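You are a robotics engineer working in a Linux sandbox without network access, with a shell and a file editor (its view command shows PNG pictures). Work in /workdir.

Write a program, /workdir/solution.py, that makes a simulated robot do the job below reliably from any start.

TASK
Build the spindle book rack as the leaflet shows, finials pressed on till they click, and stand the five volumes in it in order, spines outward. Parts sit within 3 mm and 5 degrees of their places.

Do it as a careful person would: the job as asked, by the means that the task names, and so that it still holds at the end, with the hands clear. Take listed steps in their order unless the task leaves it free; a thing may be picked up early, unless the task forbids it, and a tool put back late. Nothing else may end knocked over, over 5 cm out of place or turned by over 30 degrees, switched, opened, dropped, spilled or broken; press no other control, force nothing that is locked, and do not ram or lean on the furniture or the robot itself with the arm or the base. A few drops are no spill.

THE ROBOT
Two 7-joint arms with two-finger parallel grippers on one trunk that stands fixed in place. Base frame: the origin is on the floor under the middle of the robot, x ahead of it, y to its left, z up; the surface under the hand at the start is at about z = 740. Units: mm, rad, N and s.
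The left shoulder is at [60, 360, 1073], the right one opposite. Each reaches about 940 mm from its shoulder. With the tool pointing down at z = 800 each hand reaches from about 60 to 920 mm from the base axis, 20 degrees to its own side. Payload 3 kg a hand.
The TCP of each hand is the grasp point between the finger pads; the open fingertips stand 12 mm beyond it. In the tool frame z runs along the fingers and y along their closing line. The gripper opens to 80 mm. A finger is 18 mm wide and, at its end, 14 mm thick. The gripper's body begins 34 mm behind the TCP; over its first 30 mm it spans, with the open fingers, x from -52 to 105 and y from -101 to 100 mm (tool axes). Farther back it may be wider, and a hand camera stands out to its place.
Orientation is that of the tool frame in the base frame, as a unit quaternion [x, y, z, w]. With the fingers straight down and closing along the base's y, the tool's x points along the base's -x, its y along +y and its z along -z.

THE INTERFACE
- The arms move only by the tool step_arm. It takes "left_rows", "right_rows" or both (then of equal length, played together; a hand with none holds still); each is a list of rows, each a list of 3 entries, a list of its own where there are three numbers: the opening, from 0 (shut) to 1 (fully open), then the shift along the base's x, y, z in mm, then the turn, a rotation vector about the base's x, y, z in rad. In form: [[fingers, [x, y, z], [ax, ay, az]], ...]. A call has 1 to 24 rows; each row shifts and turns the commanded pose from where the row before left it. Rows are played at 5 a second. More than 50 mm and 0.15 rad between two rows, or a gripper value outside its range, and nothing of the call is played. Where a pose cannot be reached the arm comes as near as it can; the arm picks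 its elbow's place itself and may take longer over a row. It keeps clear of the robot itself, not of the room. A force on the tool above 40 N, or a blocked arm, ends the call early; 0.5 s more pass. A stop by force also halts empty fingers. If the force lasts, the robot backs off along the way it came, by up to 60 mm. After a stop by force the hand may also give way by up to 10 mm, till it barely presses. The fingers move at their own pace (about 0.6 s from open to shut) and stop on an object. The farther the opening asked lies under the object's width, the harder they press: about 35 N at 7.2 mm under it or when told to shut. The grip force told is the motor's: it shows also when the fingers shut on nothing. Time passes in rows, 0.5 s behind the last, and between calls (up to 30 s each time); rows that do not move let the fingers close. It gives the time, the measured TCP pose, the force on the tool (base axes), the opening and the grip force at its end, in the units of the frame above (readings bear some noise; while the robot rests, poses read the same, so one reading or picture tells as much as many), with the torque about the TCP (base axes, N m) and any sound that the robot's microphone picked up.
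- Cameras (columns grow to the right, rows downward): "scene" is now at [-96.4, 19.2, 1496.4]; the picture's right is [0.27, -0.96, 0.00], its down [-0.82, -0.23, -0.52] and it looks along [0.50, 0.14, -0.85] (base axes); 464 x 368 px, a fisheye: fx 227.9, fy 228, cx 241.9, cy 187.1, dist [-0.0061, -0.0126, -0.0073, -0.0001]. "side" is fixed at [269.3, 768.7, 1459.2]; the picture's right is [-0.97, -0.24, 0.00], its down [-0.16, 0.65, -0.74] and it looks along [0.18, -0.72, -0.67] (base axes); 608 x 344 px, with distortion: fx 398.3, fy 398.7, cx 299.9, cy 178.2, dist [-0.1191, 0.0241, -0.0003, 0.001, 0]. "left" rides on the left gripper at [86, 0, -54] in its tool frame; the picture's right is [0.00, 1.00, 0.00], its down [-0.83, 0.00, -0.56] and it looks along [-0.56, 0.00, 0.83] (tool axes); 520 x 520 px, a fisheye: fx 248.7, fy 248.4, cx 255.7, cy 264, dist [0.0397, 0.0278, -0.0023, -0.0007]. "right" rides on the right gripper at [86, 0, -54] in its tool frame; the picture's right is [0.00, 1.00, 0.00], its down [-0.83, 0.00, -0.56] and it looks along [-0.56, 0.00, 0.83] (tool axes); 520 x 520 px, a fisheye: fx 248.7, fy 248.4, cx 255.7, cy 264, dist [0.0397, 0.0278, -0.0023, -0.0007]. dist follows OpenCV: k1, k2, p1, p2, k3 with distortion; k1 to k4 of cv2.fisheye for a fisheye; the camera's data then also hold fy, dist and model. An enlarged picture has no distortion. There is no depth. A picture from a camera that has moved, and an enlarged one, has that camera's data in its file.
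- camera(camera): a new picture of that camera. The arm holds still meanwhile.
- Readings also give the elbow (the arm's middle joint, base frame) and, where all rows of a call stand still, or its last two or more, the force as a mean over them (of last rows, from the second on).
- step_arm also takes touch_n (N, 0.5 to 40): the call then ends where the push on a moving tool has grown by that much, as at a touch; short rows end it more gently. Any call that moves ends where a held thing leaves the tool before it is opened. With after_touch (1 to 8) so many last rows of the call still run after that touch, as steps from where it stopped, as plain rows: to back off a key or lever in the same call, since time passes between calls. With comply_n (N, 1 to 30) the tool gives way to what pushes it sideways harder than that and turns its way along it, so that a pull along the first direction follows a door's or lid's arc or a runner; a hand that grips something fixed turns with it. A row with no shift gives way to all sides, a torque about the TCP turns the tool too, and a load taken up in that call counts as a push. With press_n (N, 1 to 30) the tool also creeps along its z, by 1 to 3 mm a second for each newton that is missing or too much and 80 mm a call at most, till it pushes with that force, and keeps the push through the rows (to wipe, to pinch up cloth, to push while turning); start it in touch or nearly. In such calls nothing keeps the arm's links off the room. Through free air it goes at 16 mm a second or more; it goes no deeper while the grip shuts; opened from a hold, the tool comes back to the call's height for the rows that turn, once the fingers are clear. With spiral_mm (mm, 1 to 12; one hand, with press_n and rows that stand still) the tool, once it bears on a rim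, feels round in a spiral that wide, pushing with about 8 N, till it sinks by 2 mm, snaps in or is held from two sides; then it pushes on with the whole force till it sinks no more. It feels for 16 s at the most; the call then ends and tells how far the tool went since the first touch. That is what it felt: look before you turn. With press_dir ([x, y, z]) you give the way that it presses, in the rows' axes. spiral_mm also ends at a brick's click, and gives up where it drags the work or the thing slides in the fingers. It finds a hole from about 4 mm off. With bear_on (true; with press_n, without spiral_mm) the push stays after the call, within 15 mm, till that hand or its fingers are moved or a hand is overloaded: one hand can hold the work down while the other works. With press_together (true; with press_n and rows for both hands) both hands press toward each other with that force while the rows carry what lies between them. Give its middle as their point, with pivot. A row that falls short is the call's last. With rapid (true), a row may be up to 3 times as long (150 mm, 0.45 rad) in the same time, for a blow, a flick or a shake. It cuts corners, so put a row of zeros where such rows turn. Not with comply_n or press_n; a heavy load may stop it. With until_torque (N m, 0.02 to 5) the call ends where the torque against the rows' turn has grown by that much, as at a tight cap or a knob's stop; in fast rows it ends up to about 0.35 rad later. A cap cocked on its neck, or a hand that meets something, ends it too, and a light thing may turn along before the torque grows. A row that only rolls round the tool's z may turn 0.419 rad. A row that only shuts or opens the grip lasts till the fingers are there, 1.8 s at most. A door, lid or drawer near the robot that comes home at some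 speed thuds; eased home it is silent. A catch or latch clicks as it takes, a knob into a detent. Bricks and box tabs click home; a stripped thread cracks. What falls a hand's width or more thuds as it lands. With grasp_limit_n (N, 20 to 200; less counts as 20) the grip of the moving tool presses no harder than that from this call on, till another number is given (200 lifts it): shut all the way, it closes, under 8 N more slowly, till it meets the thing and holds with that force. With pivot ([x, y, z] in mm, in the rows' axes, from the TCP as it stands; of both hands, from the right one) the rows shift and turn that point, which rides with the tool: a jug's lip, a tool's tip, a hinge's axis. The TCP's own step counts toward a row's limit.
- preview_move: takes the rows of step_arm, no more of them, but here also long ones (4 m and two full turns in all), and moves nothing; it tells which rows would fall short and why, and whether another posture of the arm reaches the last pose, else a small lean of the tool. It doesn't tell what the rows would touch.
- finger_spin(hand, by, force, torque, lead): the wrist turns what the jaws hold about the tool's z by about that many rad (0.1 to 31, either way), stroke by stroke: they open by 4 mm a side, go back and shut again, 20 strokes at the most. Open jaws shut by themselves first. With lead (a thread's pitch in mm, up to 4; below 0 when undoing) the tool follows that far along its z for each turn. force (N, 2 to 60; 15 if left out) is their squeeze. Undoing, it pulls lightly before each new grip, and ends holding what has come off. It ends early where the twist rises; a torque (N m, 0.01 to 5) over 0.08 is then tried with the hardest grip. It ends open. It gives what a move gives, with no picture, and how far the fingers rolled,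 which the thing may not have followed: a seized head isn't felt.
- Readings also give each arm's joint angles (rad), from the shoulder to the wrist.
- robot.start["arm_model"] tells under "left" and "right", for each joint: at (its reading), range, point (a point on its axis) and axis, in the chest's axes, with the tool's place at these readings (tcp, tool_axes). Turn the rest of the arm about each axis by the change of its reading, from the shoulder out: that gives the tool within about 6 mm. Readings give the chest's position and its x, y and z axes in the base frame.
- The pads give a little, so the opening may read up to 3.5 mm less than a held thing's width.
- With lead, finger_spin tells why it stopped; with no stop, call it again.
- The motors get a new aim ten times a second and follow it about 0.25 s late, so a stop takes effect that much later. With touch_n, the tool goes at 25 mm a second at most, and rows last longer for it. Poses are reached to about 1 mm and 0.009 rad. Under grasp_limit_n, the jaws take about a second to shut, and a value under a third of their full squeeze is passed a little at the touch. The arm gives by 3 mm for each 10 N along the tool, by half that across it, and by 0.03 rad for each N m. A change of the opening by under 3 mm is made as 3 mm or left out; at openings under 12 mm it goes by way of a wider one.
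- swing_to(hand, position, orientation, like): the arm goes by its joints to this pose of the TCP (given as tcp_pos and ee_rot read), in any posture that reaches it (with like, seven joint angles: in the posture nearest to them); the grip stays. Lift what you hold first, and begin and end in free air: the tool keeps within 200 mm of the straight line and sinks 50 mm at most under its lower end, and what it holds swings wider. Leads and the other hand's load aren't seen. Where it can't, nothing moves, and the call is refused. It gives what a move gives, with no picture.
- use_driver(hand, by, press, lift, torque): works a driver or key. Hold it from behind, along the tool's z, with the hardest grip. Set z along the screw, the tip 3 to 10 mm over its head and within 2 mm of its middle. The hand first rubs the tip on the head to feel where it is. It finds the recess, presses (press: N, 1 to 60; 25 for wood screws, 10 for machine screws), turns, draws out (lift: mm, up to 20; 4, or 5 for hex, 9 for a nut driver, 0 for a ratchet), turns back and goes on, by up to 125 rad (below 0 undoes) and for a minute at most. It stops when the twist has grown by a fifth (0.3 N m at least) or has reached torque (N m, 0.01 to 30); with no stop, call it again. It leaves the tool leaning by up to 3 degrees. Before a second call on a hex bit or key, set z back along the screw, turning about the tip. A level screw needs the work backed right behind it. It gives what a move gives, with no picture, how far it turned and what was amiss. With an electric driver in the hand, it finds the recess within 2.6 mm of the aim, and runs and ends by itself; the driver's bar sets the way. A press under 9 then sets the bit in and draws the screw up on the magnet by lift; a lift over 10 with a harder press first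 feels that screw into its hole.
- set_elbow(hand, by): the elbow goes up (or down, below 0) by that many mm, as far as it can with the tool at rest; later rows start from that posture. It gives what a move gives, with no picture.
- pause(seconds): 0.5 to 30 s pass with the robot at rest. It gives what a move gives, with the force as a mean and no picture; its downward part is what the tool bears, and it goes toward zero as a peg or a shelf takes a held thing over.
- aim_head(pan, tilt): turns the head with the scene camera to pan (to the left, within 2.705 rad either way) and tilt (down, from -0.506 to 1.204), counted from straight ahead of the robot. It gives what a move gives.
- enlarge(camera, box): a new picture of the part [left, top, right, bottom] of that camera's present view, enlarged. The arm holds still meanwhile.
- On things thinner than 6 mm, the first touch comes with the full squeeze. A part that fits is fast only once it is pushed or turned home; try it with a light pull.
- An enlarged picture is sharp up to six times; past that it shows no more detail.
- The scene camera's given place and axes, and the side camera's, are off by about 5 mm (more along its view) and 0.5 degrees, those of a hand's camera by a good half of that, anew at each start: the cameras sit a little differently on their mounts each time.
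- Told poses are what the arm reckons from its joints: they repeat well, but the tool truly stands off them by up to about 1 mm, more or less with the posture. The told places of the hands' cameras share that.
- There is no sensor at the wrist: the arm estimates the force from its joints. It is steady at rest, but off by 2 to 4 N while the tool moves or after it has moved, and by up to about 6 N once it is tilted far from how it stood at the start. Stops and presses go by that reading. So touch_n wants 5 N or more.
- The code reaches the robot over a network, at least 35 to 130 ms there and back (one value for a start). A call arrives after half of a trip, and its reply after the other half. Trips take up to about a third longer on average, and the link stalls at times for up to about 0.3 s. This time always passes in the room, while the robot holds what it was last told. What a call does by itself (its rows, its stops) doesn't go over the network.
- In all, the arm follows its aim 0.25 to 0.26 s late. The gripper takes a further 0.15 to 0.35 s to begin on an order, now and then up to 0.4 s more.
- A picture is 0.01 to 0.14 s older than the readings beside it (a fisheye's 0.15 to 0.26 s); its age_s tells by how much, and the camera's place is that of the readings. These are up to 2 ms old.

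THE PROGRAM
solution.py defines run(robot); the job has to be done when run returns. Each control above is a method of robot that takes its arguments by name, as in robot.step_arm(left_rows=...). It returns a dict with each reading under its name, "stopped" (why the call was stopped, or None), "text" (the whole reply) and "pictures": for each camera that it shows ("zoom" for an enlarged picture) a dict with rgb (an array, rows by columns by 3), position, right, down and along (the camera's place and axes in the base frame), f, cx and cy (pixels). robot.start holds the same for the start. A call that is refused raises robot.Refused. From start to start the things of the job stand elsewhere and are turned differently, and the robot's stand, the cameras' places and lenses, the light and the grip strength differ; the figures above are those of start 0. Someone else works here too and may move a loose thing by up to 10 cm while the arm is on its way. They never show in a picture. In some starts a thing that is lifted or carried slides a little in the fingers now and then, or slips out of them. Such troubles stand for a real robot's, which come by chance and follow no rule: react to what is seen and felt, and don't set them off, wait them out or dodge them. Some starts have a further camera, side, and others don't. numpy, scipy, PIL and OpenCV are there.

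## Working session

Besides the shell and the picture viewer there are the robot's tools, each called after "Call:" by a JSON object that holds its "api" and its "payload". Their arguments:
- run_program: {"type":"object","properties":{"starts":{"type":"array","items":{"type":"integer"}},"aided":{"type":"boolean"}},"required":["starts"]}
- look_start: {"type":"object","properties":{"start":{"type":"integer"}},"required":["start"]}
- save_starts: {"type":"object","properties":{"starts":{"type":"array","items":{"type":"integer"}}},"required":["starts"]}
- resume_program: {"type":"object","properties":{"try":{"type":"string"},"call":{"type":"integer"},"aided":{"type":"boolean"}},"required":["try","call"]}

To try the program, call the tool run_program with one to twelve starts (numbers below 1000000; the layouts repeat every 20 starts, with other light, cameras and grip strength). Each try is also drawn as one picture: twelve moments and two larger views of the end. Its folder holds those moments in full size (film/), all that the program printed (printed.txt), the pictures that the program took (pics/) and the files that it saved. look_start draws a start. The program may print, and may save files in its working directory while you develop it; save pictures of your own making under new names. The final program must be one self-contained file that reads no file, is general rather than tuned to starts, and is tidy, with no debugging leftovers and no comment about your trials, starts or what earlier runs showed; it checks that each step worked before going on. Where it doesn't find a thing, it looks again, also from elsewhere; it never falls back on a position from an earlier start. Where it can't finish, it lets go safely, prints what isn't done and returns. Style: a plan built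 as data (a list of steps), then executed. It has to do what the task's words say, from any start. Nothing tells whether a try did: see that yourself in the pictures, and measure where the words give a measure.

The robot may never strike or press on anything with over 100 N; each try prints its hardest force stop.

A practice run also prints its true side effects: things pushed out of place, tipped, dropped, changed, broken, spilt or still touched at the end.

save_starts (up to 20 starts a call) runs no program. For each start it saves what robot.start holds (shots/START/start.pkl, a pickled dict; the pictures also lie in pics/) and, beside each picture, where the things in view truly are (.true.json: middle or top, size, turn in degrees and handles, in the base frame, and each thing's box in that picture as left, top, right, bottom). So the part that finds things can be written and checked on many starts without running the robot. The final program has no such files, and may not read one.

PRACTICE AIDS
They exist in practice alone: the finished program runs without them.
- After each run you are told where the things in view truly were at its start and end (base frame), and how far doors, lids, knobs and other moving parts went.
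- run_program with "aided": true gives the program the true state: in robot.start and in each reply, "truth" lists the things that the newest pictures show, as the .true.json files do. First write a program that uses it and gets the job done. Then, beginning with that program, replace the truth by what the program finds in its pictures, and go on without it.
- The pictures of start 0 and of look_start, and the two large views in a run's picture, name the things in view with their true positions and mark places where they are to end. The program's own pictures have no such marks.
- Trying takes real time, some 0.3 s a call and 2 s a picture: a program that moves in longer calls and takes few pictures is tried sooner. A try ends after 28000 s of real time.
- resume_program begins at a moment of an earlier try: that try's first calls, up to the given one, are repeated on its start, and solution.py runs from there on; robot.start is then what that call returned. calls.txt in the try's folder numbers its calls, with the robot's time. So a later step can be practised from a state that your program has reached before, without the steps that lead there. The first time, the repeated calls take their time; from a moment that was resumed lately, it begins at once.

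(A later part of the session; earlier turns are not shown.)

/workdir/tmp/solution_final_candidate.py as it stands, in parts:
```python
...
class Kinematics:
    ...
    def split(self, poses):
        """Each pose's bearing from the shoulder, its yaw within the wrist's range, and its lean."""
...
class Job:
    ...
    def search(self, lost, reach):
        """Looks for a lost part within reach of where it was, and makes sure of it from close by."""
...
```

Call:
{"api": "run_program", "payload": {"starts": [470,471,472,473,474,475,476,477,478,479,480,481]}}

```text
start 470: the program ran to its end; ended at 1563 s after 1062 calls; force stops 0; side effects: none; picture: runs/092_start470/film.png
truly, at the start (base frame, mm): rack base middle [675.0, 58.0, 757.0], turned -94.0 degrees; spindle middle [795.0, -110.0, 796.0], turned 0.0 degrees; spindle middle [795.0, -160.0, 796.0], turned 0.0 degrees; spindle middle [795.0, -210.0, 796.0], turned 0.0 degrees; spindle middle [795.0, -260.0, 796.0], turned 0.0 degrees; long rail middle [477.0, 43.0, 747.0], turned -99.0 degrees; short rail middle [546.0, 137.0, 747.0], turned 12.0 degrees; short rail middle [554.0, -26.0, 747.0], turned 5.0 degrees; divider middle [685.0, -113.0, 784.0], turned -90.0 degrees; divider middle [685.0, -161.0, 784.0], turned -90.0 degrees; divider middle [685.0, -209.0, 784.0], turned -90.0 degrees; divider middle [685.0, -257.0, 784.0], turned -90.0 degrees; red volume middle [763.0, 381.0, 817.0], turned -90.0 degrees; blue volume middle [627.0, 282.0, 817.0], turned -90.0 degrees; yellow volume middle [763.0, 315.0, 817.0], turned -90.0 degrees; green volume middle [763.0, 249.0, 817.0], turned -90.0 degrees
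truly, at the end (base frame, mm): rack base middle [675.0, 58.0, 757.0], turned -94.0 degrees; spindle middle [739.0, 155.0, 808.0], turned 41.0 degrees; spindle middle [724.0, -48.0, 808.0], turned 10.0 degrees; spindle middle [627.0, 164.0, 808.0], turned 26.0 degrees; spindle middle [612.0, -40.0, 808.0], turned 10.0 degrees; long rail middle [732.0, 54.0, 839.0], turned -94.0 degrees; short rail middle [683.0, 160.0, 839.0], turned -94.0 degrees; short rail middle [669.0, -44.0, 839.0], turned -94.0 degrees; divider middle [671.0, 117.0, 796.0], turned -94.0 degrees; divider middle [669.0, 78.0, 796.0], turned -94.0 degrees; divider middle [666.0, 39.0, 796.0], turned -94.0 degrees; divider middle [663.0, 0.0, 796.0], turned -94.0 degrees; red volume middle [673.0, 138.0, 845.0], turned -95.0 degrees; blue volume middle [671.0, 99.0, 845.0], turned -94.0 degrees; yellow volume middle [667.0, 58.0, 845.0], turned -94.0 degrees; green volume middle [665.0, 19.0, 845.0], turned -94.0 degrees
The rack is built and the five volumes stand in it.

start 471: the program ran to its end; ended at 1770 s after 1127 calls; force stops 0; side effects: none; picture: runs/092_start471/film.png
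truly, at the start (base frame, mm): rack base middle [766.0, 12.0, 757.0], turned -95.0 degrees; spindle middle [845.0, -160.0, 796.0], turned 0.0 degrees; spindle middle [845.0, -210.0, 796.0], turned 0.0 degrees; spindle middle [845.0, -260.0, 796.0], turned 0.0 degrees; spindle middle [845.0, -310.0, 796.0], turned 0.0 degrees; long rail middle [634.0, -32.0, 747.0], turned -98.0 degrees; short rail middle [569.0, -101.0, 747.0], turned 179.0 degrees; short rail middle [506.0, 39.0, 747.0], turned -175.0 degrees; divider middle [740.0, -169.0, 784.0], turned -86.0 degrees; divider middle [744.0, -216.0, 784.0], turned -86.0 degrees; divider middle [747.0, -264.0, 784.0], turned -86.0 degrees; divider middle [750.0, -312.0, 784.0], turned -86.0 degrees; red volume middle [813.0, 331.0, 817.0], turned -90.0 degrees; blue volume middle [677.0, 232.0, 817.0], turned -90.0 degrees; yellow volume middle [813.0, 265.0, 817.0], turned -90.0 degrees; green volume middle [813.0, 199.0, 817.0], turned -90.0 degrees
truly, at the end (base frame, mm): rack base middle [733.0, 15.0, 757.0], turned -95.0 degrees; spindle middle [797.0, 112.0, 808.0], turned 41.0 degrees; spindle middle [781.0, -91.0, 808.0], turned 10.0 degrees; spindle middle [685.0, 122.0, 808.0], turned 59.0 degrees; spindle middle [669.0, -82.0, 808.0], turned 25.0 degrees; long rail middle [789.0, 11.0, 839.0], turned -95.0 degrees; short rail middle [725.0, -87.0, 839.0], turned -95.0 degrees; short rail middle [742.0, 117.0, 839.0], turned -95.0 degrees; divider middle [730.0, 75.0, 796.0], turned -95.0 degrees; divider middle [727.0, 36.0, 796.0], turned -95.0 degrees; divider middle [724.0, -4.0, 796.0], turned -95.0 degrees; divider middle [721.0, -43.0, 796.0], turned -95.0 degrees; red volume middle [731.0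, 94.0, 845.0], turned -94.0 degrees; blue volume middle [728.0, 56.0, 845.0], turned -95.0 degrees; yellow volume middle [724.0, 15.0, 845.0], turned -94.0 degrees; green volume middle [723.0, -24.0, 845.0], turned -94.0 degrees
The rack is built and the five volumes stand in it.

start 472: the program ran to its end; ended at 1328 s after 908 calls; force stops 0; side effects: none; picture: runs/092_start472/film.png
truly, at the start (base frame, mm): rack base middle [655.0, 65.0, 757.0], turned -81.0 degrees; spindle middle [745.0, -110.0, 796.0], turned 0.0 degrees; spindle middle [745.0, -160.0, 796.0], turned 0.0 degrees; spindle middle [745.0, -210.0, 796.0], turned 0.0 degrees; spindle middle [745.0, -260.0, 796.0], turned 0.0 degrees; long rail middle [535.0, 70.0, 747.0], turned -90.0 degrees; short rail middle [462.0, 146.0, 747.0], turned -12.0 degrees; short rail middle [457.0, -17.0, 747.0], turned 145.0 degrees; divider middle [601.0, -158.0, 784.0], turned -72.0 degrees; divider middle [616.0, -204.0, 784.0], turned -72.0 degrees; divider middle [631.0, -250.0, 784.0], turned -72.0 degrees; divider middle [646.0, -295.0, 784.0], turned -72.0 degrees; red volume middle [696.0, 397.0, 817.0], turned -88.0 degrees; blue volume middle [564.0, 293.0, 817.0], turned -88.0 degrees; yellow volume middle [698.0, 331.0, 817.0], turned -88.0 degrees; green volume middle [701.0, 265.0, 817.0], turned -88.0 degrees
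truly, at the end (base frame, mm): rack base middle [655.0, 65.0, 757.0], turned -81.0 degrees; spindle middle [694.0, 175.0, 808.0], turned 39.0 degrees; spindle middle [726.0, -27.0, 808.0], turned 8.0 degrees; spindle middle [584.0, 158.0, 808.0], turned 24.0 degrees; spindle middle [615.0, -44.0, 808.0], turned 9.0 degrees; long rail middle [710.0, 74.0, 839.0], turned -81.0 degrees; short rail middle [670.0, -36.0, 839.0], turned -81.0 degrees; short rail middle [640.0, 166.0, 839.0], turned -81.0 degrees; divider middle [638.0, 123.0, 796.0], turned -81.0 degrees; divider middle [645.0, 83.0, 796.0], turned -81.0 degrees; divider middle [650.0, 45.0, 796.0], turned -81.0 degrees; divider middle [656.0, 6.0, 796.0], turned -81.0 degrees; red volume middle [634.0, 143.0, 845.0], turned -81.0 degrees; blue volume middle [642.0, 103.0, 845.0], turned -81.0 degrees; yellow volume middle [646.0, 64.0, 845.0], turned -81.0 degrees; green volume middle [652.0, 26.0, 845.0], turned -81.0 degrees
The rack is built and the five volumes stand in it.

start 473: the program ran to its end; ended at 1591 s after 1014 calls; force stops 0; side effects: none; picture: runs/092_start473/film.png
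truly, at the start (base frame, mm): rack base middle [577.0, 110.0, 757.0], turned -90.0 degrees; spindle middle [637.0, -81.0, 796.0], turned -4.0 degrees; spindle middle [634.0, -131.0, 796.0], turned -4.0 degrees; spindle middle [630.0, -181.0, 796.0], turned -4.0 degrees; spindle middle [627.0, -231.0, 796.0], turned -4.0 degrees; long rail middle [308.0, 47.0, 747.0], turned -90.0 degrees; short rail middle [435.0, 163.0, 747.0], turned -7.0 degrees; short rail middle [414.0, 28.0, 747.0], turned -116.0 degrees; divider middle [524.0, -73.0, 784.0], turned -90.0 degrees; divider middle [524.0, -121.0, 784.0], turned -90.0 degrees; divider middle [524.0, -169.0, 784.0], turned -90.0 degrees; divider middle [524.0, -217.0, 784.0], turned -90.0 degrees; red volume middle [613.0, 431.0, 817.0], turned -90.0 degrees; blue volume middle [477.0, 332.0, 817.0], turned -90.0 degrees; yellow volume middle [613.0, 365.0, 817.0], turned -90.0 degrees; green volume middle [613.0, 299.0, 817.0], turned -90.0 degrees
truly, at the end (base frame, mm): rack base middle [548.0, 111.0, 757.0], turned -90.0 degrees; spindle middle [604.0, 213.0, 808.0], turned 78.0 degrees; spindle middle [605.0, 9.0, 808.0], turned 0.0 degrees; spindle middle [493.0, 213.0, 808.0], turned 45.0 degrees; spindle middle [493.0, 9.0, 808.0], turned 31.0 degrees; long rail middle [605.0, 111.0, 839.0], turned -90.0 degrees; short rail middle [549.0, 9.0, 839.0], turned -90.0 degrees; short rail middle [549.0, 213.0, 839.0], turned -90.0 degrees; divider middle [540.0, 170.0, 796.0], turned -90.0 degrees; divider middle [540.0, 130.0, 796.0], turned -90.0 degrees; divider middle [541.0, 91.0, 796.0], turned -90.0 degrees; divider middle [541.0, 52.0, 796.0], turned -90.0 degrees; red volume middle [541.0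, 189.0, 845.0], turned -90.0 degrees; blue volume middle [542.0, 150.0, 845.0], turned -90.0 degrees; yellow volume middle [541.0, 111.0, 845.0], turned -90.0 degrees; green volume middle [541.0, 72.0, 845.0], turned -90.0 degrees
The rack is built and the five volumes stand in it.

start 474: the program ran to its end; ended at 1571 s after 1016 calls; force stops 0; side effects: none; picture: runs/092_start474/film.png
truly, at the start (base frame, mm): rack base middle [573.0, 81.0, 757.0], turned -96.0 degrees; spindle middle [637.0, -129.0, 796.0], turned 2.0 degrees; spindle middle [639.0, -179.0, 796.0], turned 2.0 degrees; spindle middle [640.0, -229.0, 796.0], turned 2.0 degrees; spindle middle [641.0, -279.0, 796.0], turned 2.0 degrees; long rail middle [323.0, 95.0, 747.0], turned -94.0 degrees; short rail middle [401.0, 148.0, 747.0], turned -8.0 degrees; short rail middle [384.0, -250.0, 747.0], turned 73.0 degrees; divider middle [539.0, -121.0, 784.0], turned -91.0 degrees; divider middle [538.0, -169.0, 784.0], turned -91.0 degrees; divider middle [537.0, -217.0, 784.0], turned -91.0 degrees; divider middle [536.0, -265.0, 784.0], turned -91.0 degrees; red volume middle [601.0, 401.0, 817.0], turned -90.0 degrees; blue volume middle [465.0, 302.0, 817.0], turned -90.0 degrees; yellow volume middle [601.0, 335.0, 817.0], turned -90.0 degrees; green volume middle [600.0, 269.0, 817.0], turned -90.0 degrees
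truly, at the end (base frame, mm): rack base middle [545.0, 93.0, 757.0], turned -96.0 degrees; spindle middle [612.0, 189.0, 808.0], turned -36.0 degrees; spindle middle [591.0, -14.0, 808.0], turned 25.0 degrees; spindle middle [500.0, 200.0, 808.0], turned 40.0 degrees; spindle middle [480.0, -3.0, 808.0], turned 39.0 degrees; long rail middle [601.0, 87.0, 839.0], turned -96.0 degrees; short rail middle [556.0, 194.0, 839.0], turned -96.0 degrees; short rail middle [535.0, -9.0, 839.0], turned -96.0 degrees; divider middle [543.0, 153.0, 796.0], turned -96.0 degrees; divider middle [539.0, 114.0, 796.0], turned -96.0 degrees; divider middle [536.0, 74.0, 796.0], turned -96.0 degrees; divider middle [532.0, 35.0, 796.0], turned -96.0 degrees; red volume middle [546.0, 172.0, 845.0], turned -96.0 degrees; blue volume middle [541.0, 132.0, 845.0], turned -96.0 degrees; yellow volume middle [538.0, 95.0, 845.0], turned -96.0 degrees; green volume middle [535.0, 56.0, 845.0], turned -96.0 degrees
The rack is built and the five volumes stand in it.

start 475: the program ran to its end; ended at 1757 s after 1134 calls; force stops 0; side effects: none; picture: runs/092_start475/film.png
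truly, at the start (base frame, mm): rack base middle [710.0, 170.0, 757.0], turned -90.0 degrees; spindle middle [798.0, 4.0, 796.0], turned -2.0 degrees; spindle middle [796.0, -46.0, 796.0], turned -2.0 degrees; spindle middle [794.0, -96.0, 796.0], turned -2.0 degrees; spindle middle [792.0, -146.0, 796.0], turned -2.0 degrees; long rail middle [811.0, 188.0, 747.0], turned 90.0 degrees; short rail middle [523.0, 296.0, 747.0], turned 13.0 degrees; short rail middle [640.0, -266.0, 747.0], turned -155.0 degrees; divider middle [694.0, 7.0, 784.0], turned -89.0 degrees; divider middle [694.0, -41.0, 784.0], turned -89.0 degrees; divider middle [695.0, -89.0, 784.0], turned -89.0 degrees; divider middle [695.0, -137.0, 784.0], turned -89.0 degrees; red volume middle [763.0, 481.0, 817.0], turned -90.0 degrees; blue volume middle [627.0, 382.0, 817.0], turned -90.0 degrees; yellow volume middle [763.0, 415.0, 817.0], turned -90.0 degrees; green volume middle [763.0, 349.0, 817.0], turned -90.0 degrees
truly, at the end (base frame, mm): rack base middle [521.0, 169.0, 757.0], turned -90.0 degrees; spindle middle [577.0, 271.0, 808.0], turned 32.0 degrees; spindle middle [578.0, 67.0, 808.0], turned 15.0 degrees; spindle middle [465.0, 67.0, 808.0], turned 16.0 degrees; spindle middle [465.0, 270.0, 808.0], turned 46.0 degrees; long rail middle [578.0, 169.0, 839.0], turned 90.0 degrees; short rail middle [522.0, 270.0, 839.0], turned -90.0 degrees; short rail middle [522.0, 67.0, 839.0], turned -90.0 degrees; divider middle [513.0, 228.0, 796.0], turned -90.0 degrees; divider middle [513.0, 189.0, 796.0], turned -90.0 degrees; divider middle [513.0, 149.0, 796.0], turned -90.0 degrees; divider middle [513.0, 110.0, 796.0], turned -90.0 degrees; red volume middle [513.0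, 246.0, 845.0], turned -90.0 degrees; blue volume middle [513.0, 209.0, 845.0], turned -90.0 degrees; yellow volume middle [513.0, 168.0, 845.0], turned -90.0 degrees; green volume middle [513.0, 131.0, 845.0], turned -90.0 degrees
The rack is built and the five volumes stand in it.

start 476: the program ran to its end; ended at 1684 s after 1061 calls; force stops 0; side effects: none; picture: runs/092_start476/film.png
truly, at the start (base frame, mm): rack base middle [716.0, -31.0, 757.0], turned -89.0 degrees; spindle middle [798.0, -228.0, 796.0], turned -1.0 degrees; spindle middle [798.0, -278.0, 796.0], turned -1.0 degrees; spindle middle [797.0, -328.0, 796.0], turned -1.0 degrees; spindle middle [796.0, -378.0, 796.0], turned -1.0 degrees; long rail middle [586.0, -26.0, 747.0], turned -101.0 degrees; short rail middle [531.0, 197.0, 747.0], turned 167.0 degrees; short rail middle [533.0, -225.0, 747.0], turned -114.0 degrees; divider middle [691.0, -200.0, 784.0], turned -93.0 degrees; divider middle [689.0, -248.0, 784.0], turned -93.0 degrees; divider middle [686.0, -296.0, 784.0], turned -93.0 degrees; divider middle [684.0, -344.0, 784.0], turned -93.0 degrees; red volume middle [763.0, 281.0, 817.0], turned -90.0 degrees; blue volume middle [627.0, 182.0, 817.0], turned -90.0 degrees; yellow volume middle [763.0, 215.0, 817.0], turned -90.0 degrees; green volume middle [763.0, 149.0, 817.0], turned -90.0 degrees
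truly, at the end (base frame, mm): rack base middle [696.0, -32.0, 757.0], turned -89.0 degrees; spindle middle [750.0, 71.0, 808.0], turned 33.0 degrees; spindle middle [755.0, -132.0, 808.0], turned 15.0 degrees; spindle middle [639.0, 69.0, 808.0], turned 47.0 degrees; spindle middle [643.0, -135.0, 808.0], turned 15.0 degrees; long rail middle [753.0, -31.0, 839.0], turned -89.0 degrees; short rail middle [699.0, -134.0, 839.0], turned -89.0 degrees; short rail middle [695.0, 70.0, 839.0], turned -89.0 degrees; divider middle [687.0, 27.0, 796.0], turned -89.0 degrees; divider middle [688.0, -12.0, 796.0], turned -89.0 degrees; divider middle [688.0, -52.0, 796.0], turned -89.0 degrees; divider middle [690.0, -91.0, 796.0], turned -89.0 degrees; red volume middle [687.0, 47.0, 845.0], turned -89.0 degrees; blue volume middle [688.0, 6.0, 845.0], turned -89.0 degrees; yellow volume middle [689.0, -33.0, 845.0], turned -89.0 degrees; green volume middle [690.0, -73.0, 845.0], turned -89.0 degrees
The rack is built and the five volumes stand in it.

start 477: the program ran to its end; ended at 1494 s after 941 calls; force stops 0; side effects: none; picture: runs/092_start477/film.png
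truly, at the start (base frame, mm): rack base middle [679.0, 63.0, 757.0], turned -90.0 degrees; spindle middle [711.0, -122.0, 796.0], turned -3.0 degrees; spindle middle [708.0, -172.0, 796.0], turned -3.0 degrees; spindle middle [706.0, -222.0, 796.0], turned -3.0 degrees; spindle middle [703.0, -272.0, 796.0], turned -3.0 degrees; long rail middle [539.0, 77.0, 747.0], turned -84.0 degrees; short rail middle [433.0, 140.0, 747.0], turned 8.0 degrees; short rail middle [460.0, -79.0, 747.0], turned 153.0 degrees; divider middle [573.0, -114.0, 784.0], turned -79.0 degrees; divider middle [582.0, -161.0, 784.0], turned -79.0 degrees; divider middle [591.0, -209.0, 784.0], turned -79.0 degrees; divider middle [600.0, -256.0, 784.0], turned -79.0 degrees; red volume middle [713.0, 381.0, 817.0], turned -90.0 degrees; blue volume middle [577.0, 282.0, 817.0], turned -90.0 degrees; yellow volume middle [713.0, 315.0, 817.0], turned -90.0 degrees; green volume middle [713.0, 249.0, 817.0], turned -90.0 degrees
truly, at the end (base frame, mm): rack base middle [651.0, 63.0, 757.0], turned -90.0 degrees; spindle middle [707.0, 166.0, 808.0], turned 76.0 degrees; spindle middle [708.0, -38.0, 808.0], turned 14.0 degrees; spindle middle [595.0, 165.0, 808.0], turned 31.0 degrees; spindle middle [597.0, -39.0, 808.0], turned 15.0 degrees; long rail middle [708.0, 64.0, 839.0], turned -89.0 degrees; short rail middle [653.0, -39.0, 839.0], turned -89.0 degrees; short rail middle [651.0, 166.0, 839.0], turned -90.0 degrees; divider middle [642.0, 122.0, 796.0], turned -89.0 degrees; divider middle [643.0, 83.0, 796.0], turned -90.0 degrees; divider middle [644.0, 43.0, 796.0], turned -89.0 degrees; divider middle [643.0, 4.0, 796.0], turned -90.0 degrees; red volume middle [642.0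, 141.0, 845.0], turned -90.0 degrees; blue volume middle [644.0, 104.0, 845.0], turned -89.0 degrees; yellow volume middle [642.0, 63.0, 845.0], turned -90.0 degrees; green volume middle [645.0, 24.0, 845.0], turned -90.0 degrees
The rack is built and the five volumes stand in it.

start 478: the program ran to its end; ended at 1711 s after 1117 calls; force stops 0; side effects: none; picture: runs/092_start478/film.png
truly, at the start (base frame, mm): rack base middle [658.0, 18.0, 757.0], turned -93.0 degrees; spindle middle [745.0, -160.0, 796.0], turned 0.0 degrees; spindle middle [745.0, -210.0, 796.0], turned 0.0 degrees; spindle middle [745.0, -260.0, 796.0], turned 0.0 degrees; spindle middle [745.0, -310.0, 796.0], turned 0.0 degrees; long rail middle [531.0, -61.0, 747.0], turned -95.0 degrees; short rail middle [435.0, 174.0, 747.0], turned -164.0 degrees; short rail middle [475.0, -75.0, 747.0], turned -11.0 degrees; divider middle [649.0, -168.0, 784.0], turned -93.0 degrees; divider middle [647.0, -215.0, 784.0], turned -93.0 degrees; divider middle [644.0, -263.0, 784.0], turned -93.0 degrees; divider middle [642.0, -311.0, 784.0], turned -93.0 degrees; red volume middle [713.0, 331.0, 817.0], turned -90.0 degrees; blue volume middle [577.0, 232.0, 817.0], turned -90.0 degrees; yellow volume middle [713.0, 265.0, 817.0], turned -90.0 degrees; green volume middle [713.0, 199.0, 817.0], turned -90.0 degrees
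truly, at the end (base frame, mm): rack base middle [645.0, 19.0, 757.0], turned -93.0 degrees; spindle middle [706.0, 118.0, 808.0], turned 43.0 degrees; spindle middle [697.0, -85.0, 808.0], turned 13.0 degrees; spindle middle [594.0, 124.0, 808.0], turned 43.0 degrees; spindle middle [585.0, -80.0, 808.0], turned 27.0 degrees; long rail middle [701.0, 17.0, 839.0], turned -93.0 degrees; short rail middle [651.0, 121.0, 839.0], turned -93.0 degrees; short rail middle [641.0, -82.0, 839.0], turned -93.0 degrees; divider middle [640.0, 78.0, 796.0], turned -92.0 degrees; divider middle [639.0, 40.0, 796.0], turned -93.0 degrees; divider middle [637.0, 0.0, 796.0], turned -92.0 degrees; divider middle [635.0, -39.0, 796.0], turned -92.0 degrees; red volume middle [640.0, 100.0, 845.0], turned -93.0 degrees; blue volume middle [639.0, 59.0, 845.0], turned -93.0 degrees; yellow volume middle [637.0, 19.0, 845.0], turned -93.0 degrees; green volume middle [637.0, -18.0, 845.0], turned -92.0 degrees
The rack is built and the five volumes stand in it.

start 479: the program ran to its end; ended at 1743 s after 1074 calls; force stops 0; side effects: none; picture: runs/092_start479/film.png
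truly, at the start (base frame, mm): rack base middle [507.0, 35.0, 757.0], turned -91.0 degrees; spindle middle [595.0, -160.0, 796.0], turned 0.0 degrees; spindle middle [595.0, -210.0, 796.0], turned 0.0 degrees; spindle middle [595.0, -260.0, 796.0], turned 0.0 degrees; spindle middle [595.0, -310.0, 796.0], turned 0.0 degrees; long rail middle [391.0, 30.0, 747.0], turned -87.0 degrees; short rail middle [342.0, 86.0, 747.0], turned -6.0 degrees; short rail middle [302.0, -255.0, 747.0], turned -149.0 degrees; divider middle [454.0, -146.0, 784.0], turned -74.0 degrees; divider middle [467.0, -193.0, 784.0], turned -74.0 degrees; divider middle [480.0, -239.0, 784.0], turned -74.0 degrees; divider middle [493.0, -285.0, 784.0], turned -74.0 degrees; red volume middle [563.0, 331.0, 817.0], turned -90.0 degrees; blue volume middle [427.0, 232.0, 817.0], turned -90.0 degrees; yellow volume middle [563.0, 265.0, 817.0], turned -90.0 degrees; green volume middle [563.0, 199.0, 817.0], turned -90.0 degrees
truly, at the end (base frame, mm): rack base middle [496.0, 35.0, 757.0], turned -90.0 degrees; spindle middle [553.0, 137.0, 808.0], turned 73.0 degrees; spindle middle [551.0, -67.0, 808.0], turned 14.0 degrees; spindle middle [441.0, 138.0, 808.0], turned 45.0 degrees; spindle middle [439.0, -66.0, 808.0], turned 44.0 degrees; long rail middle [552.0, 35.0, 839.0], turned -90.0 degrees; short rail middle [495.0, -67.0, 839.0], turned -91.0 degrees; short rail middle [497.0, 137.0, 839.0], turned -90.0 degrees; divider middle [488.0, 94.0, 796.0], turned 89.0 degrees; divider middle [487.0, 55.0, 796.0], turned -90.0 degrees; divider middle [487.0, 16.0, 796.0], turned -91.0 degrees; divider middle [487.0, -23.0, 796.0], turned -90.0 degrees; red volume middle [489.0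, 113.0, 845.0], turned -91.0 degrees; blue volume middle [488.0, 75.0, 845.0], turned -91.0 degrees; yellow volume middle [487.0, 36.0, 845.0], turned -91.0 degrees; green volume middle [488.0, -4.0, 845.0], turned -91.0 degrees
The rack is built and the five volumes stand in it.

start 480: the program ran to its end; ended at 1555 s after 1010 calls; force stops 0; side effects: none; picture: runs/092_start480/film.png
truly, at the start (base frame, mm): rack base middle [518.0, 125.0, 757.0], turned -90.0 degrees; spindle middle [580.0, -64.0, 796.0], turned 1.0 degrees; spindle middle [581.0, -114.0, 796.0], turned 1.0 degrees; spindle middle [581.0, -164.0, 796.0], turned 1.0 degrees; spindle middle [582.0, -214.0, 796.0], turned 1.0 degrees; long rail middle [361.0, 132.0, 747.0], turned -78.0 degrees; short rail middle [299.0, 255.0, 747.0], turned 1.0 degrees; short rail middle [337.0, -110.0, 747.0], turned 163.0 degrees; divider middle [478.0, -110.0, 784.0], turned -90.0 degrees; divider middle [478.0, -158.0, 784.0], turned -90.0 degrees; divider middle [478.0, -206.0, 784.0], turned -90.0 degrees; divider middle [478.0, -254.0, 784.0], turned -90.0 degrees; red volume middle [553.0, 432.0, 817.0], turned -95.0 degrees; blue volume middle [409.0, 346.0, 817.0], turned -95.0 degrees; yellow volume middle [547.0, 366.0, 817.0], turned -95.0 degrees; green volume middle [541.0, 300.0, 817.0], turned -95.0 degrees
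truly, at the end (base frame, mm): rack base middle [497.0, 125.0, 757.0], turned -90.0 degrees; spindle middle [553.0, 227.0, 808.0], turned -45.0 degrees; spindle middle [553.0, 23.0, 808.0], turned 14.0 degrees; spindle middle [442.0, 227.0, 808.0], turned 45.0 degrees; spindle middle [441.0, 23.0, 808.0], turned 30.0 degrees; long rail middle [553.0, 125.0, 839.0], turned -90.0 degrees; short rail middle [498.0, 23.0, 839.0], turned -90.0 degrees; short rail middle [498.0, 227.0, 839.0], turned -90.0 degrees; divider middle [489.0, 184.0, 796.0], turned -90.0 degrees; divider middle [489.0, 145.0, 796.0], turned -90.0 degrees; divider middle [489.0, 105.0, 796.0], turned -90.0 degrees; divider middle [489.0, 66.0, 796.0], turned -90.0 degrees; red volume middle [489.0, 203.0, 845.0], turned -90.0 degrees; blue volume middle [490.0, 164.0, 845.0], turned -90.0 degrees; yellow volume middle [489.0, 127.0, 845.0], turned -90.0 degrees; green volume middle [490.0, 86.0, 845.0], turned -90.0 degrees
The rack is built and the five volumes stand in it.

start 481: the program ran to its end; ended at 1809 s after 1150 calls; force stops 0; side effects: none; picture: runs/092_start481/film.png
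truly, at the start (base frame, mm): rack base middle [510.0, 18.0, 757.0], turned 86.0 degrees; spindle middle [595.0, -164.0, 796.0], turned -4.0 degrees; spindle middle [592.0, -214.0, 796.0], turned -4.0 degrees; spindle middle [588.0, -264.0, 796.0], turned -4.0 degrees; spindle middle [585.0, -314.0, 796.0], turned -4.0 degrees; long rail middle [352.0, 43.0, 747.0], turned -87.0 degrees; short rail middle [288.0, -11.0, 747.0], turned -14.0 degrees; short rail middle [322.0, -290.0, 747.0], turned 176.0 degrees; divider middle [485.0, -163.0, 784.0], turned -90.0 degrees; divider middle [485.0, -211.0, 784.0], turned -90.0 degrees; divider middle [485.0, -259.0, 784.0], turned -90.0 degrees; divider middle [485.0, -307.0, 784.0], turned -90.0 degrees; red volume middle [553.0, 338.0, 817.0], turned -98.0 degrees; blue volume middle [405.0, 259.0, 817.0], turned -98.0 degrees; yellow volume middle [544.0, 273.0, 817.0], turned -98.0 degrees; green volume middle [535.0, 207.0, 817.0], turned -98.0 degrees
truly, at the end (base frame, mm): rack base middle [510.0, 18.0, 757.0], turned 86.0 degrees; spindle middle [448.0, -80.0, 808.0], turned 11.0 degrees; spindle middle [461.0, 124.0, 808.0], turned 42.0 degrees; spindle middle [560.0, -87.0, 808.0], turned 11.0 degrees; spindle middle [573.0, 117.0, 808.0], turned -48.0 degrees; long rail middle [455.0, 22.0, 839.0], turned -94.0 degrees; short rail middle [504.0, -84.0, 839.0], turned 86.0 degrees; short rail middle [517.0, 121.0, 839.0], turned 86.0 degrees; divider middle [514.0, -41.0, 796.0], turned -94.0 degrees; divider middle [517.0, -2.0, 796.0], turned -94.0 degrees; divider middle [519.0, 38.0, 796.0], turned -94.0 degrees; divider middle [522.0, 77.0, 796.0], turned -94.0 degrees; red volume middle [514.0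, -59.0, 845.0], turned 86.0 degrees; blue volume middle [515.0, -21.0, 845.0], turned 87.0 degrees; yellow volume middle [519.0, 17.0, 845.0], turned 86.0 degrees; green volume middle [520.0, 58.0, 845.0], turned 86.0 degrees
The rack is built and the five volumes stand in it.
```

```bash
cd /workdir; md5sum solution.py; ls runs/092_start470; ls runs/092_start470/pics | tail -4; ls runs/092_start470/pics | wc -l; ls runs/092_start470/film | tail -5; head -3 runs/092_start470/calls.txt | cut -c1-250; tail -12 runs/092_start470/calls.txt | cut -c1-200; grep -c -i "snap" runs/092_*/calls.txt; grep -il "thud" runs/092_*/*.txt
```

```text
377d8ac0834eab58579be42f00cde5c3  solution.py
calls.txt
film
film.png
pics
printed.txt
solution.py
987_zoom.json
987_zoom.png
993_zoom.json
993_zoom.png
398
07_782s.png
08_916s.png
09_1131s.png
10_1325s.png
11_1563s.png
1 0.1 s preview_move
2 5.4 s step_arm
3 6.4 s set_elbow
1051 1544.0 s step_arm
1052 1546.8 s step_arm
1053 1547.7 s step_arm
1054 1550.0 s step_arm
1055 1551.6 s step_arm
1056 1553.0 s step_arm
1057 1554.0 s pause
1058 1554.1 s enlarge
1059 1554.3 s preview_move
1060 1559.7 s step_arm
1061 1562.1 s step_arm
1062 1563.1 s set_elbow
runs/092_start470/calls.txt:0
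runs/092_start471/calls.txt:0
runs/092_start472/calls.txt:0
runs/092_start473/calls.txt:0
runs/092_start474/calls.txt:0
runs/092_start475/calls.txt:0
runs/092_start476/calls.txt:0
runs/092_start477/calls.txt:0
runs/092_start478/calls.txt:0
runs/092_start479/calls.txt:0
runs/092_start480/calls.txt:0
runs/092_start481/calls.txt:0
```

```bash
cd /workdir && cat runs/092_start470/pics/987_zoom.json | head -c 600; echo; cat > tmp/final_look.py <<'EOF'
import glob,json,cv2,numpy as np,re
tiles=[]
for run in sorted(glob.glob('/workdir/runs/092_*')):
    pics=sorted(glob.glob(run+'/pics/*.png'),key=lambda p:int(re.search(r'/(\d+)_',p[len(run):])[1]))
    last_zoom=[p for p in pics if 'zoom' in p][-1]
    last_full=[p for p in pics if re.search('_(left|right).png',p)][-1]
    row=[]
    for p in (last_full,last_zoom):
        im=cv2.imread(p)
        if p is last_full: im=im[20:400,70:450]
        s=330/max(im.shape[:2]);im=cv2.resize(im,None,fx=s,fy=s,interpolation=cv2.INTER_AREA)
        t=np.zeros((330,330,3),np.uint8);t[:im.shape[0],:im.shape[1]]=np.clip(im[:330,:330]*1.25,0,255)
        cv2.putText(t,run[-3:]+' '+p.split('/')[-1][:-4],(4,16),0,.55,(0,255,255),2);row.append(t)
    tiles.append(np.hstack(row))
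cv2.imwrite('/workdir/tmp/final_a.png',np.vstack([np.hstack(tiles[k:k+3]) for k in range(0,12,3)]))
EOF
python3 tmp/final_look.py
```

```text
{"position": [587.6, 145.1, 1004.4], "right": [0.0818, 0.9967, 0.0059], "down": [0.8275, -0.0712, 0.5569], "along": [0.5555, -0.0407, -0.8305], "f": 381.5, "cx": 261.9, "cy": 248.2, "age_s": 0.226}
```

View /workdir/tmp/final_a.png

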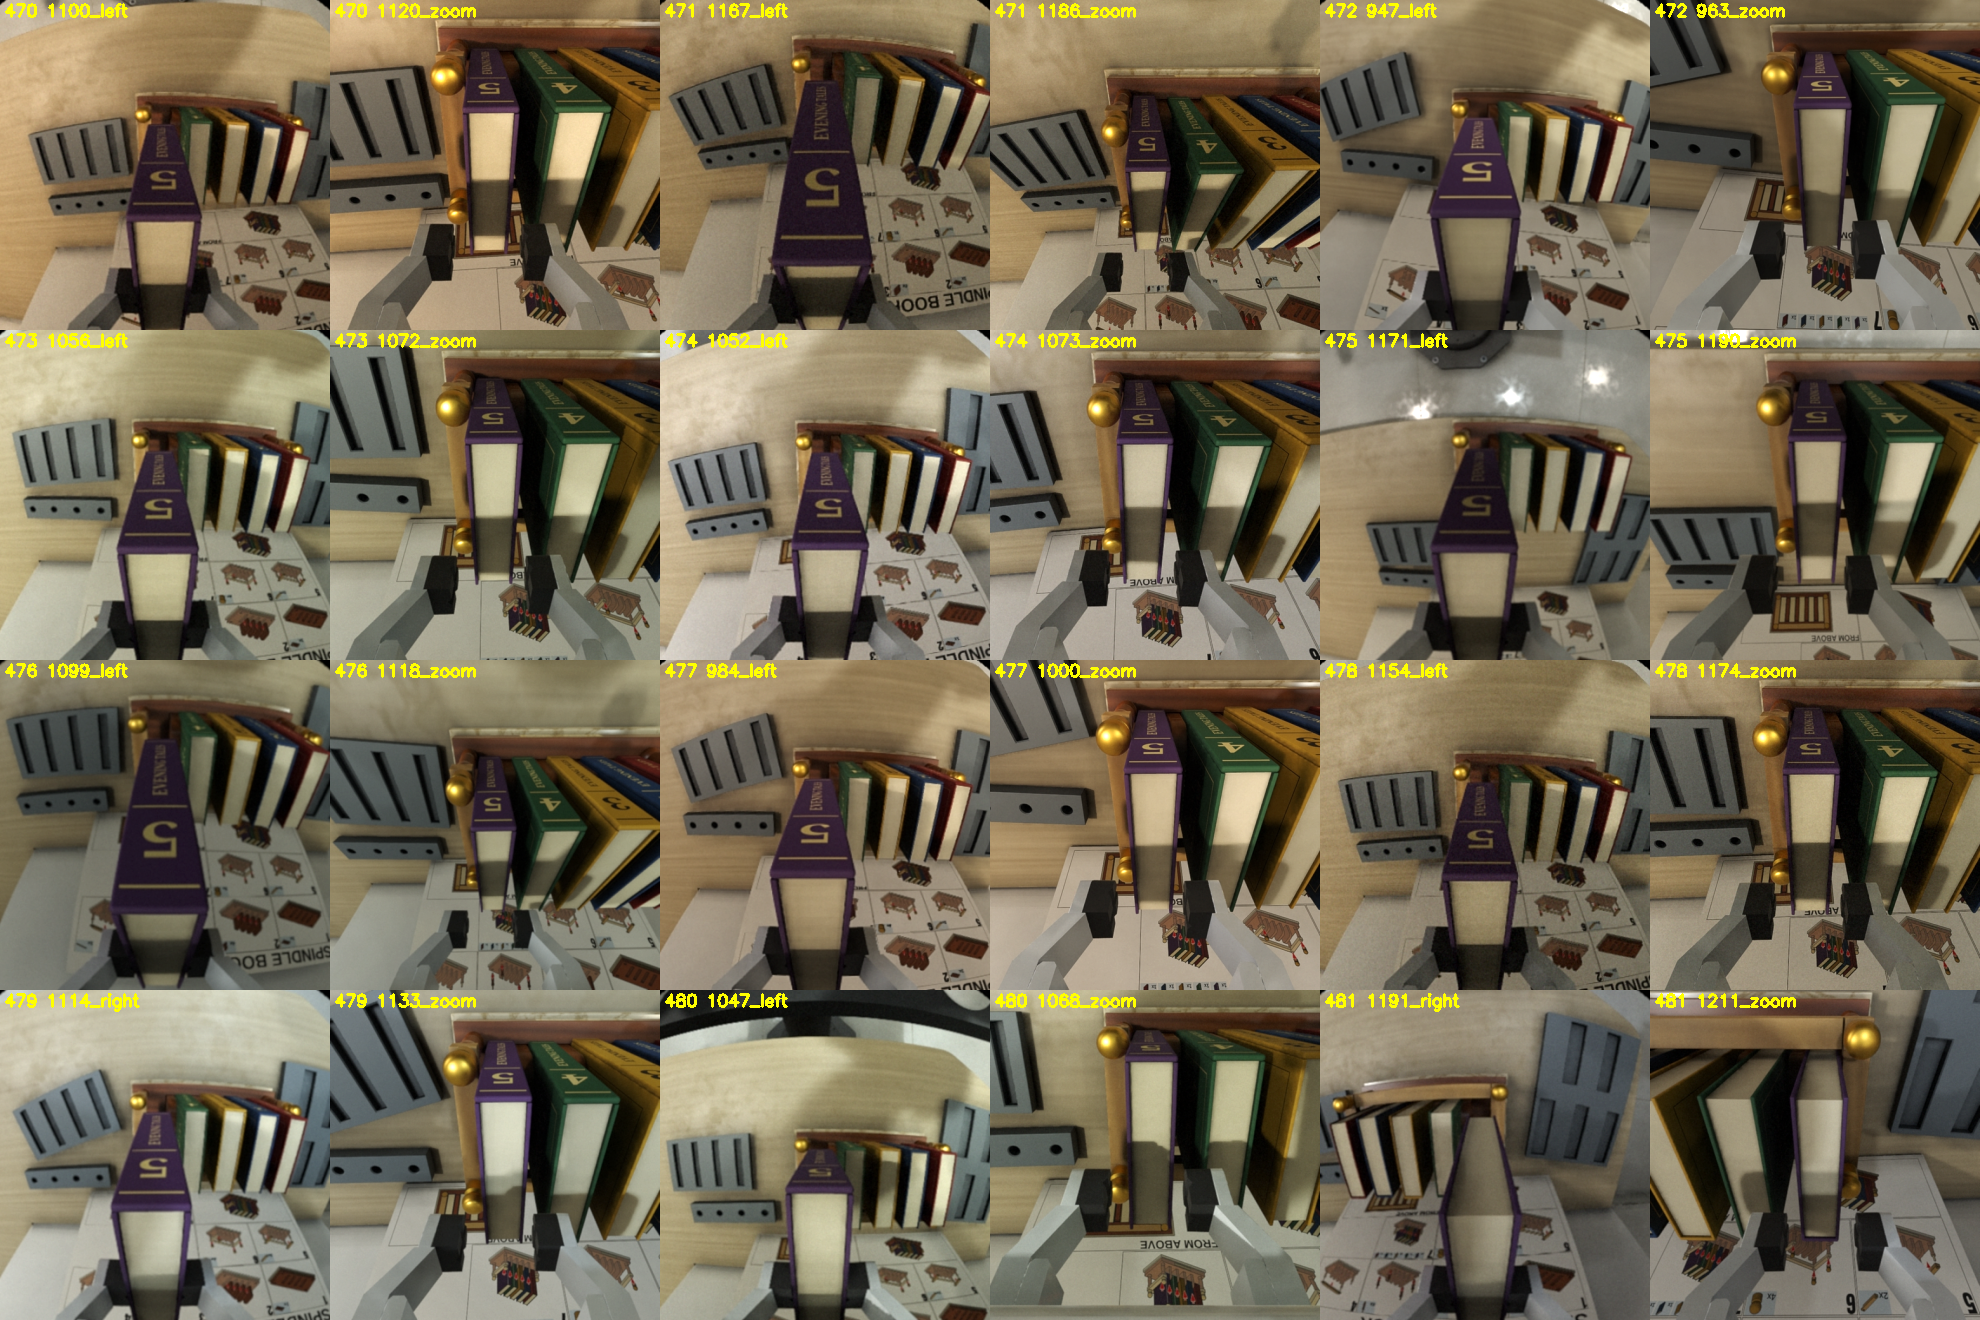

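```bash
cd /workdir; md5sum solution.py; ls -d runs/092_* | head -20; d=$(ls -d runs/092_* | head -1); ls $d; ls $d/film; ls $d/pics | wc -l; ls $d/pics | head -30; head -20 $d/calls.txt
```

```text
377d8ac0834eab58579be42f00cde5c3  solution.py
runs/092_start470
runs/092_start471
runs/092_start472
runs/092_start473
runs/092_start474
runs/092_start475
runs/092_start476
runs/092_start477
runs/092_start478
runs/092_start479
runs/092_start480
runs/092_start481
calls.txt
film
film.png
pics
printed.txt
solution.py
00_0s.png
01_47s.png
02_85s.png
03_162s.png
04_239s.png
05_378s.png
06_524s.png
07_782s.png
08_916s.png
09_1131s.png
10_1325s.png
11_1563s.png
398
000_left.json
000_left.png
000_right.json
000_right.png
000_scene.json
000_scene.png
000_side.json
000_side.png
009_right.json
009_right.png
015_zoom.json
015_zoom.png
017_zoom.json
017_zoom.png
023_zoom.json
023_zoom.png
025_zoom.json
025_zoom.png
031_zoom.json
031_zoom.png
033_zoom.json
033_zoom.png
042_right.json
042_right.png
047_right.json
047_right.png
051_right.json
051_right.png
056_right.json
056_right.png
1 0.1 s preview_move
2 5.4 s step_arm
3 6.4 s set_elbow
4 6.5 s preview_move
5 9.4 s step_arm
6 10.5 s pause
7 10.5 s camera
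8 12.4 s step_arm
9 12.4 s preview_move
10 15.6 s step_arm
11 16.6 s pause
12 16.7 s enlarge
13 17.8 s pause
14 17.8 s enlarge
15 19.4 s step_arm
16 19.4 s preview_move
17 23.4 s step_arm
18 24.5 s pause
19 24.5 s enlarge
20 25.6 s pause
```

```bash
cd /workdir; grep -n "^def \|^class \|    def " solution.py | sed -n 1,220p; grep -n "print(" solution.py
```

```text
24:def frame(position=(0, 0, 0), rotation=np.eye(3)):
30:def shift(x=0.0, y=0.0, z=0.0):
34:def spin(rotvec):
38:def rotvec(rotation):
42:def turn(axis, degrees):
46:def flat(x, y, z, yaw=0.0):
50:def nudge(six):
55:def inverse(pose):
59:def apply(pose, points):
63:def where(pose):
67:def heading(pose):
71:def wrap(degrees, period=360.0):
75:def length(vectors):
79:def unit(vectors):
83:def distance(a, b):
87:def angle(a, b):
94:def pointing(position, yaw=0.0, tilt=0.0):
99:class Boxes:
102:    def __init__(self, poses=(), halves=()):
107:    def spanning(cls, *spans):
112:    def at(self, pose):
115:    def grown(self, by):
118:    def __add__(self, other):
121:    def __getitem__(self, some):
124:    def corners(self):
129:    def middle(self):
132:    def lowest(self, poses):
136:    def local(self, points):
139:    def distances(self, points):
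143:    def hide(self, points, eye):
152:    def gaps(self, poses, others, cap=40.0):
178:def edge(point, along, out, first, second, contrast):
182:def moved(edges, pose):
189:def oblong(half_x, half_y, x=0.0, y=0.0):
193:def circle(radius, x=0.0, y=0.0, sides=16):
198:def stations(start, end, step):
203:def sides(corners, z, step):
212:def patch(corners, z, contrast, step=7.0):
217:def prism(corners, low, high, contrast, step=7.0, fewest=3):
227:def rims(profile, contrast):
240:def contour(profile, contrast, eye):
261:class Shape:
264:    def __init__(self, boxes, edges=(), turned=(), cores=None):
271:    def lathed(cls, boxes, *pieces):
280:    def at(self, pose):
284:    def __add__(self, other):
289:    def joined(shapes):
298:    def outline(self, eye):
340:def divider_shape():
349:def rail_shape(hole, laps):
363:def book_shape(cover):
372:def holder_shape(half_x, half_y, height):
377:def pad_shape(side):
403:class Grip:
412:class Kind:
423:    def __post_init__(self):
427:    def turns(self):
430:    def guises(self):
438:def top_grips(width, height, yaws, tilts, offsets=(0,), cost=0.0):
445:def at_ends(grips, offset):
450:def shallow(grips, by=5.0, play=3.5):
455:def low_grips(rest, width, spots, yaws, tilts, cost=0.0):
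461:def finial_grips(tilts):
519:class Seat:
525:    def holds(self, error):
553:def camera_pose(picture):
558:def pixels(lens, local):
570:class View:
573:    def __init__(self, picture, tool, mount, blinds):
580:    def set_mount(self, mount):
584:    def project(self, points):
587:    def covers(self, points, border=3):
594:    def shows(self, points, screens=Boxes()):
597:    def colour(self, points):
601:    def sample(self, spots):
607:def edge_steps(view, spots, normals, contrasts, reach, keep=6):
626:def gather(staging, guess, spread):
649:def adjust(staging, spread):
665:        def meet(changes, blur):
669:        def merit(changes, blur):
693:class Match:
699:def best(matches):
703:def ranked(matches):
707:def fit(shape, pose, views, spread, screens=Boxes()):
713:    def staging(unknowns):
721:def refit(shape, pose, views, spread, starts, screens=Boxes()):
729:def layers(shape):
743:def slope_field(views, points, contrast):
756:def scan(shape, views, low, high, period=360.0, count=6, foot=TABLE, cell=3.0):
802:def fingers(gap):
806:class Kinematics:
809:    def __init__(self, model, chest):
824:    def forward(self, angles):
833:    def split(self, poses):
842:    def solve(self, poses):
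870:    def link_gaps(self, angles, obstacles):
879:    def between(self, start, goal, step=25.0):
897:class Trouble(Exception):
901:class Cramped(Trouble):
905:class Hand:
908:    def __init__(self, robot, name):
927:    def read(self, reply):
933:    def rows(self, poses):
939:    def reaches(self, *legs):
945:    def play(self, poses, **options):
962:    def retrace(self, poses):
968:    def give_up(self, pose, reason, cost=np.inf):
972:    def line(self, goal, step=25.0, **options):
975:    def feel_to(self, goal, step, force, slack):
979:    def rise(self, by, step=15.0):
982:    def set_fingers(self, opening, **options):
986:    def settle(self):
989:    def posture(self):
993:    def strays(self):
996:    def lift_elbow(self):
999:    def swing_back(self):
1005:    def body(self):
1010:    def upright_at(self, position):
1016:    def framing(self, pose, points):
1022:    def look(self, points=None):
1040:    def load_pose(self):
1043:    def dropped(self):
1046:    def measure_load(self, view):
1054:    def measure_finial(self, view):
1064:    def measure_part(self, view):
1079:class Thing:
1087:    def kind(self):
1091:    def boxes(self):
1095:    def rolled(self):
1099:    def stages(self):
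1109:class World:
1110:    def __init__(self):
1121:    def seated(self, seat):
1124:    def loose(self, part=None):
1127:    def lying(self):
1131:    def lodged(self, thing):
1135:    def place_in_line(self, thing):
1139:    def over_rack(self, thing):
1142:    def lose(self, thing):
1146:    def add(self, part, pose):
1156:    def missing(self, part):
1159:    def move_rack(self, pose):
1165:    def rack_shape(self, seats=SEATS):
1169:    def solids(self, which, but, rack):
1177:    def obstacles(self, *but, rack=True):
1180:    def screens(self, *but, rack=True):
1183:    def bears(self, boxes, poses):
1188:    def holds_up(self, boxes, match, slack):
1198:    def knows(self, kind, pose):
1204:    def without(self, things):
1209:    def before(self, seat, rack, spare=None):
1227:def around(pose, reach):
1231:def find_rack(world, views, region, doubt=1.0):
1241:def calibrate_camera(hand, rack, base_views, finger_views):
1245:    def pads(error):
1249:    def staging(unknowns):
1264:def find_backdrop(world, views):
1276:def find_holder(world, views, name):
1289:def tint(views, points, screens):
1296:def name_volumes(world, views, poses, table):
1308:def seam(pose, views, screens):
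1315:def match_resting(shape, pose, views, screens):
1325:def match_short_rail(pose, views, screens):
1331:def match_finial(pose, views, screens):
1339:def match_fallen(shape, pose, views, screens, doubt=1.0):
1347:def laid(shape, pose):
1356:def levelled(shape, pose):
1363:def find_leaning(world, views, thing):
1372:def find_fallen(world, views, kind, region):
1392:def find_loose(world, views, part):
1406:def find_missing(world, views):
1418:def table_tint(world, views):
1424:def find_spots(world, views, table):
1446:class Way:
1459:def cheapest(ways):
1463:def above(tools, height):
1470:def rate(hand, tools, opening, obstacles):
1495:def rate_grips(hand, grips, places, obstacles, play=None):
1505:def ways_to_take(world, hand, thing, poses=None, grips=None):
1516:def ways_to_seat(world, hand, seat, thing=None, grips=None):
1529:def fingertips(tilt):
1534:def way_to_touch(hands, tools, opening, touched, obstacles, motions=()):
1546:def way_to_press(world, hands, thing):
1553:def hooks(edge, depth, play):
1560:def prods(edge, depth, play):
1566:def top_edges(thing):
1577:def take_costs(world, hands, thing, poses):
1584:def can_take(world, hands, thing):
1588:def way_to_tip(world, hands, thing):
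1598:def push_goal(world, hands, thing, goals, fall, anyhow):
1614:def way_to_push(world, hands, thing, anyhow=False):
1636:def way_to_roll(world, hands, thing):
1649:def far_side(rack):
1654:def way_to_draw(world, hands, goal):
1665:def direct_way(world, hands, thing, seat):
1677:def shortlist(ways_of, hands):
1682:def way_to_shift(world, later, hands, thing, rest, grips, sequels):
1708:def detour(world, later, hands, thing, seat):
1720:def way_to_lay(world, hands, thing):
1727:def blockers(world, hands, thing):
1730:    def frees(out, push):
1748:def rack_path(start, goal):
1756:def first_seat(world, thing):
1760:def roomy_pose(world, hands):
1767:    def gettable(thing, pose):
1772:    def roomy(seat, pose, limit):
1790:def routes(world, hand, goal):
1797:    def raised(pose, height, inland):
1800:    def drawn_back(pose, back):
1803:    def free(legs, margins):
1831:class Job:
1832:    def __init__(self, robot):
1839:    def straighten(self, hand):
1851:    def move(self, hand, goal):
1863:    def park(self, hand):
1869:    def travel(self, hand, goal):
1875:    def look_from(self, hand, x, y, z):
1881:    def find_base(self):
1890:    def calibrate(self, hand):
1904:    def tour(self, hand):
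2538:            print(f"Could not {name}: {trouble}.")
2539:            print("Not done:", ", ".join(name for name, *_ in PLAN[done:]))
2541:    print("The rack is built and the five volumes stand in it.")
```

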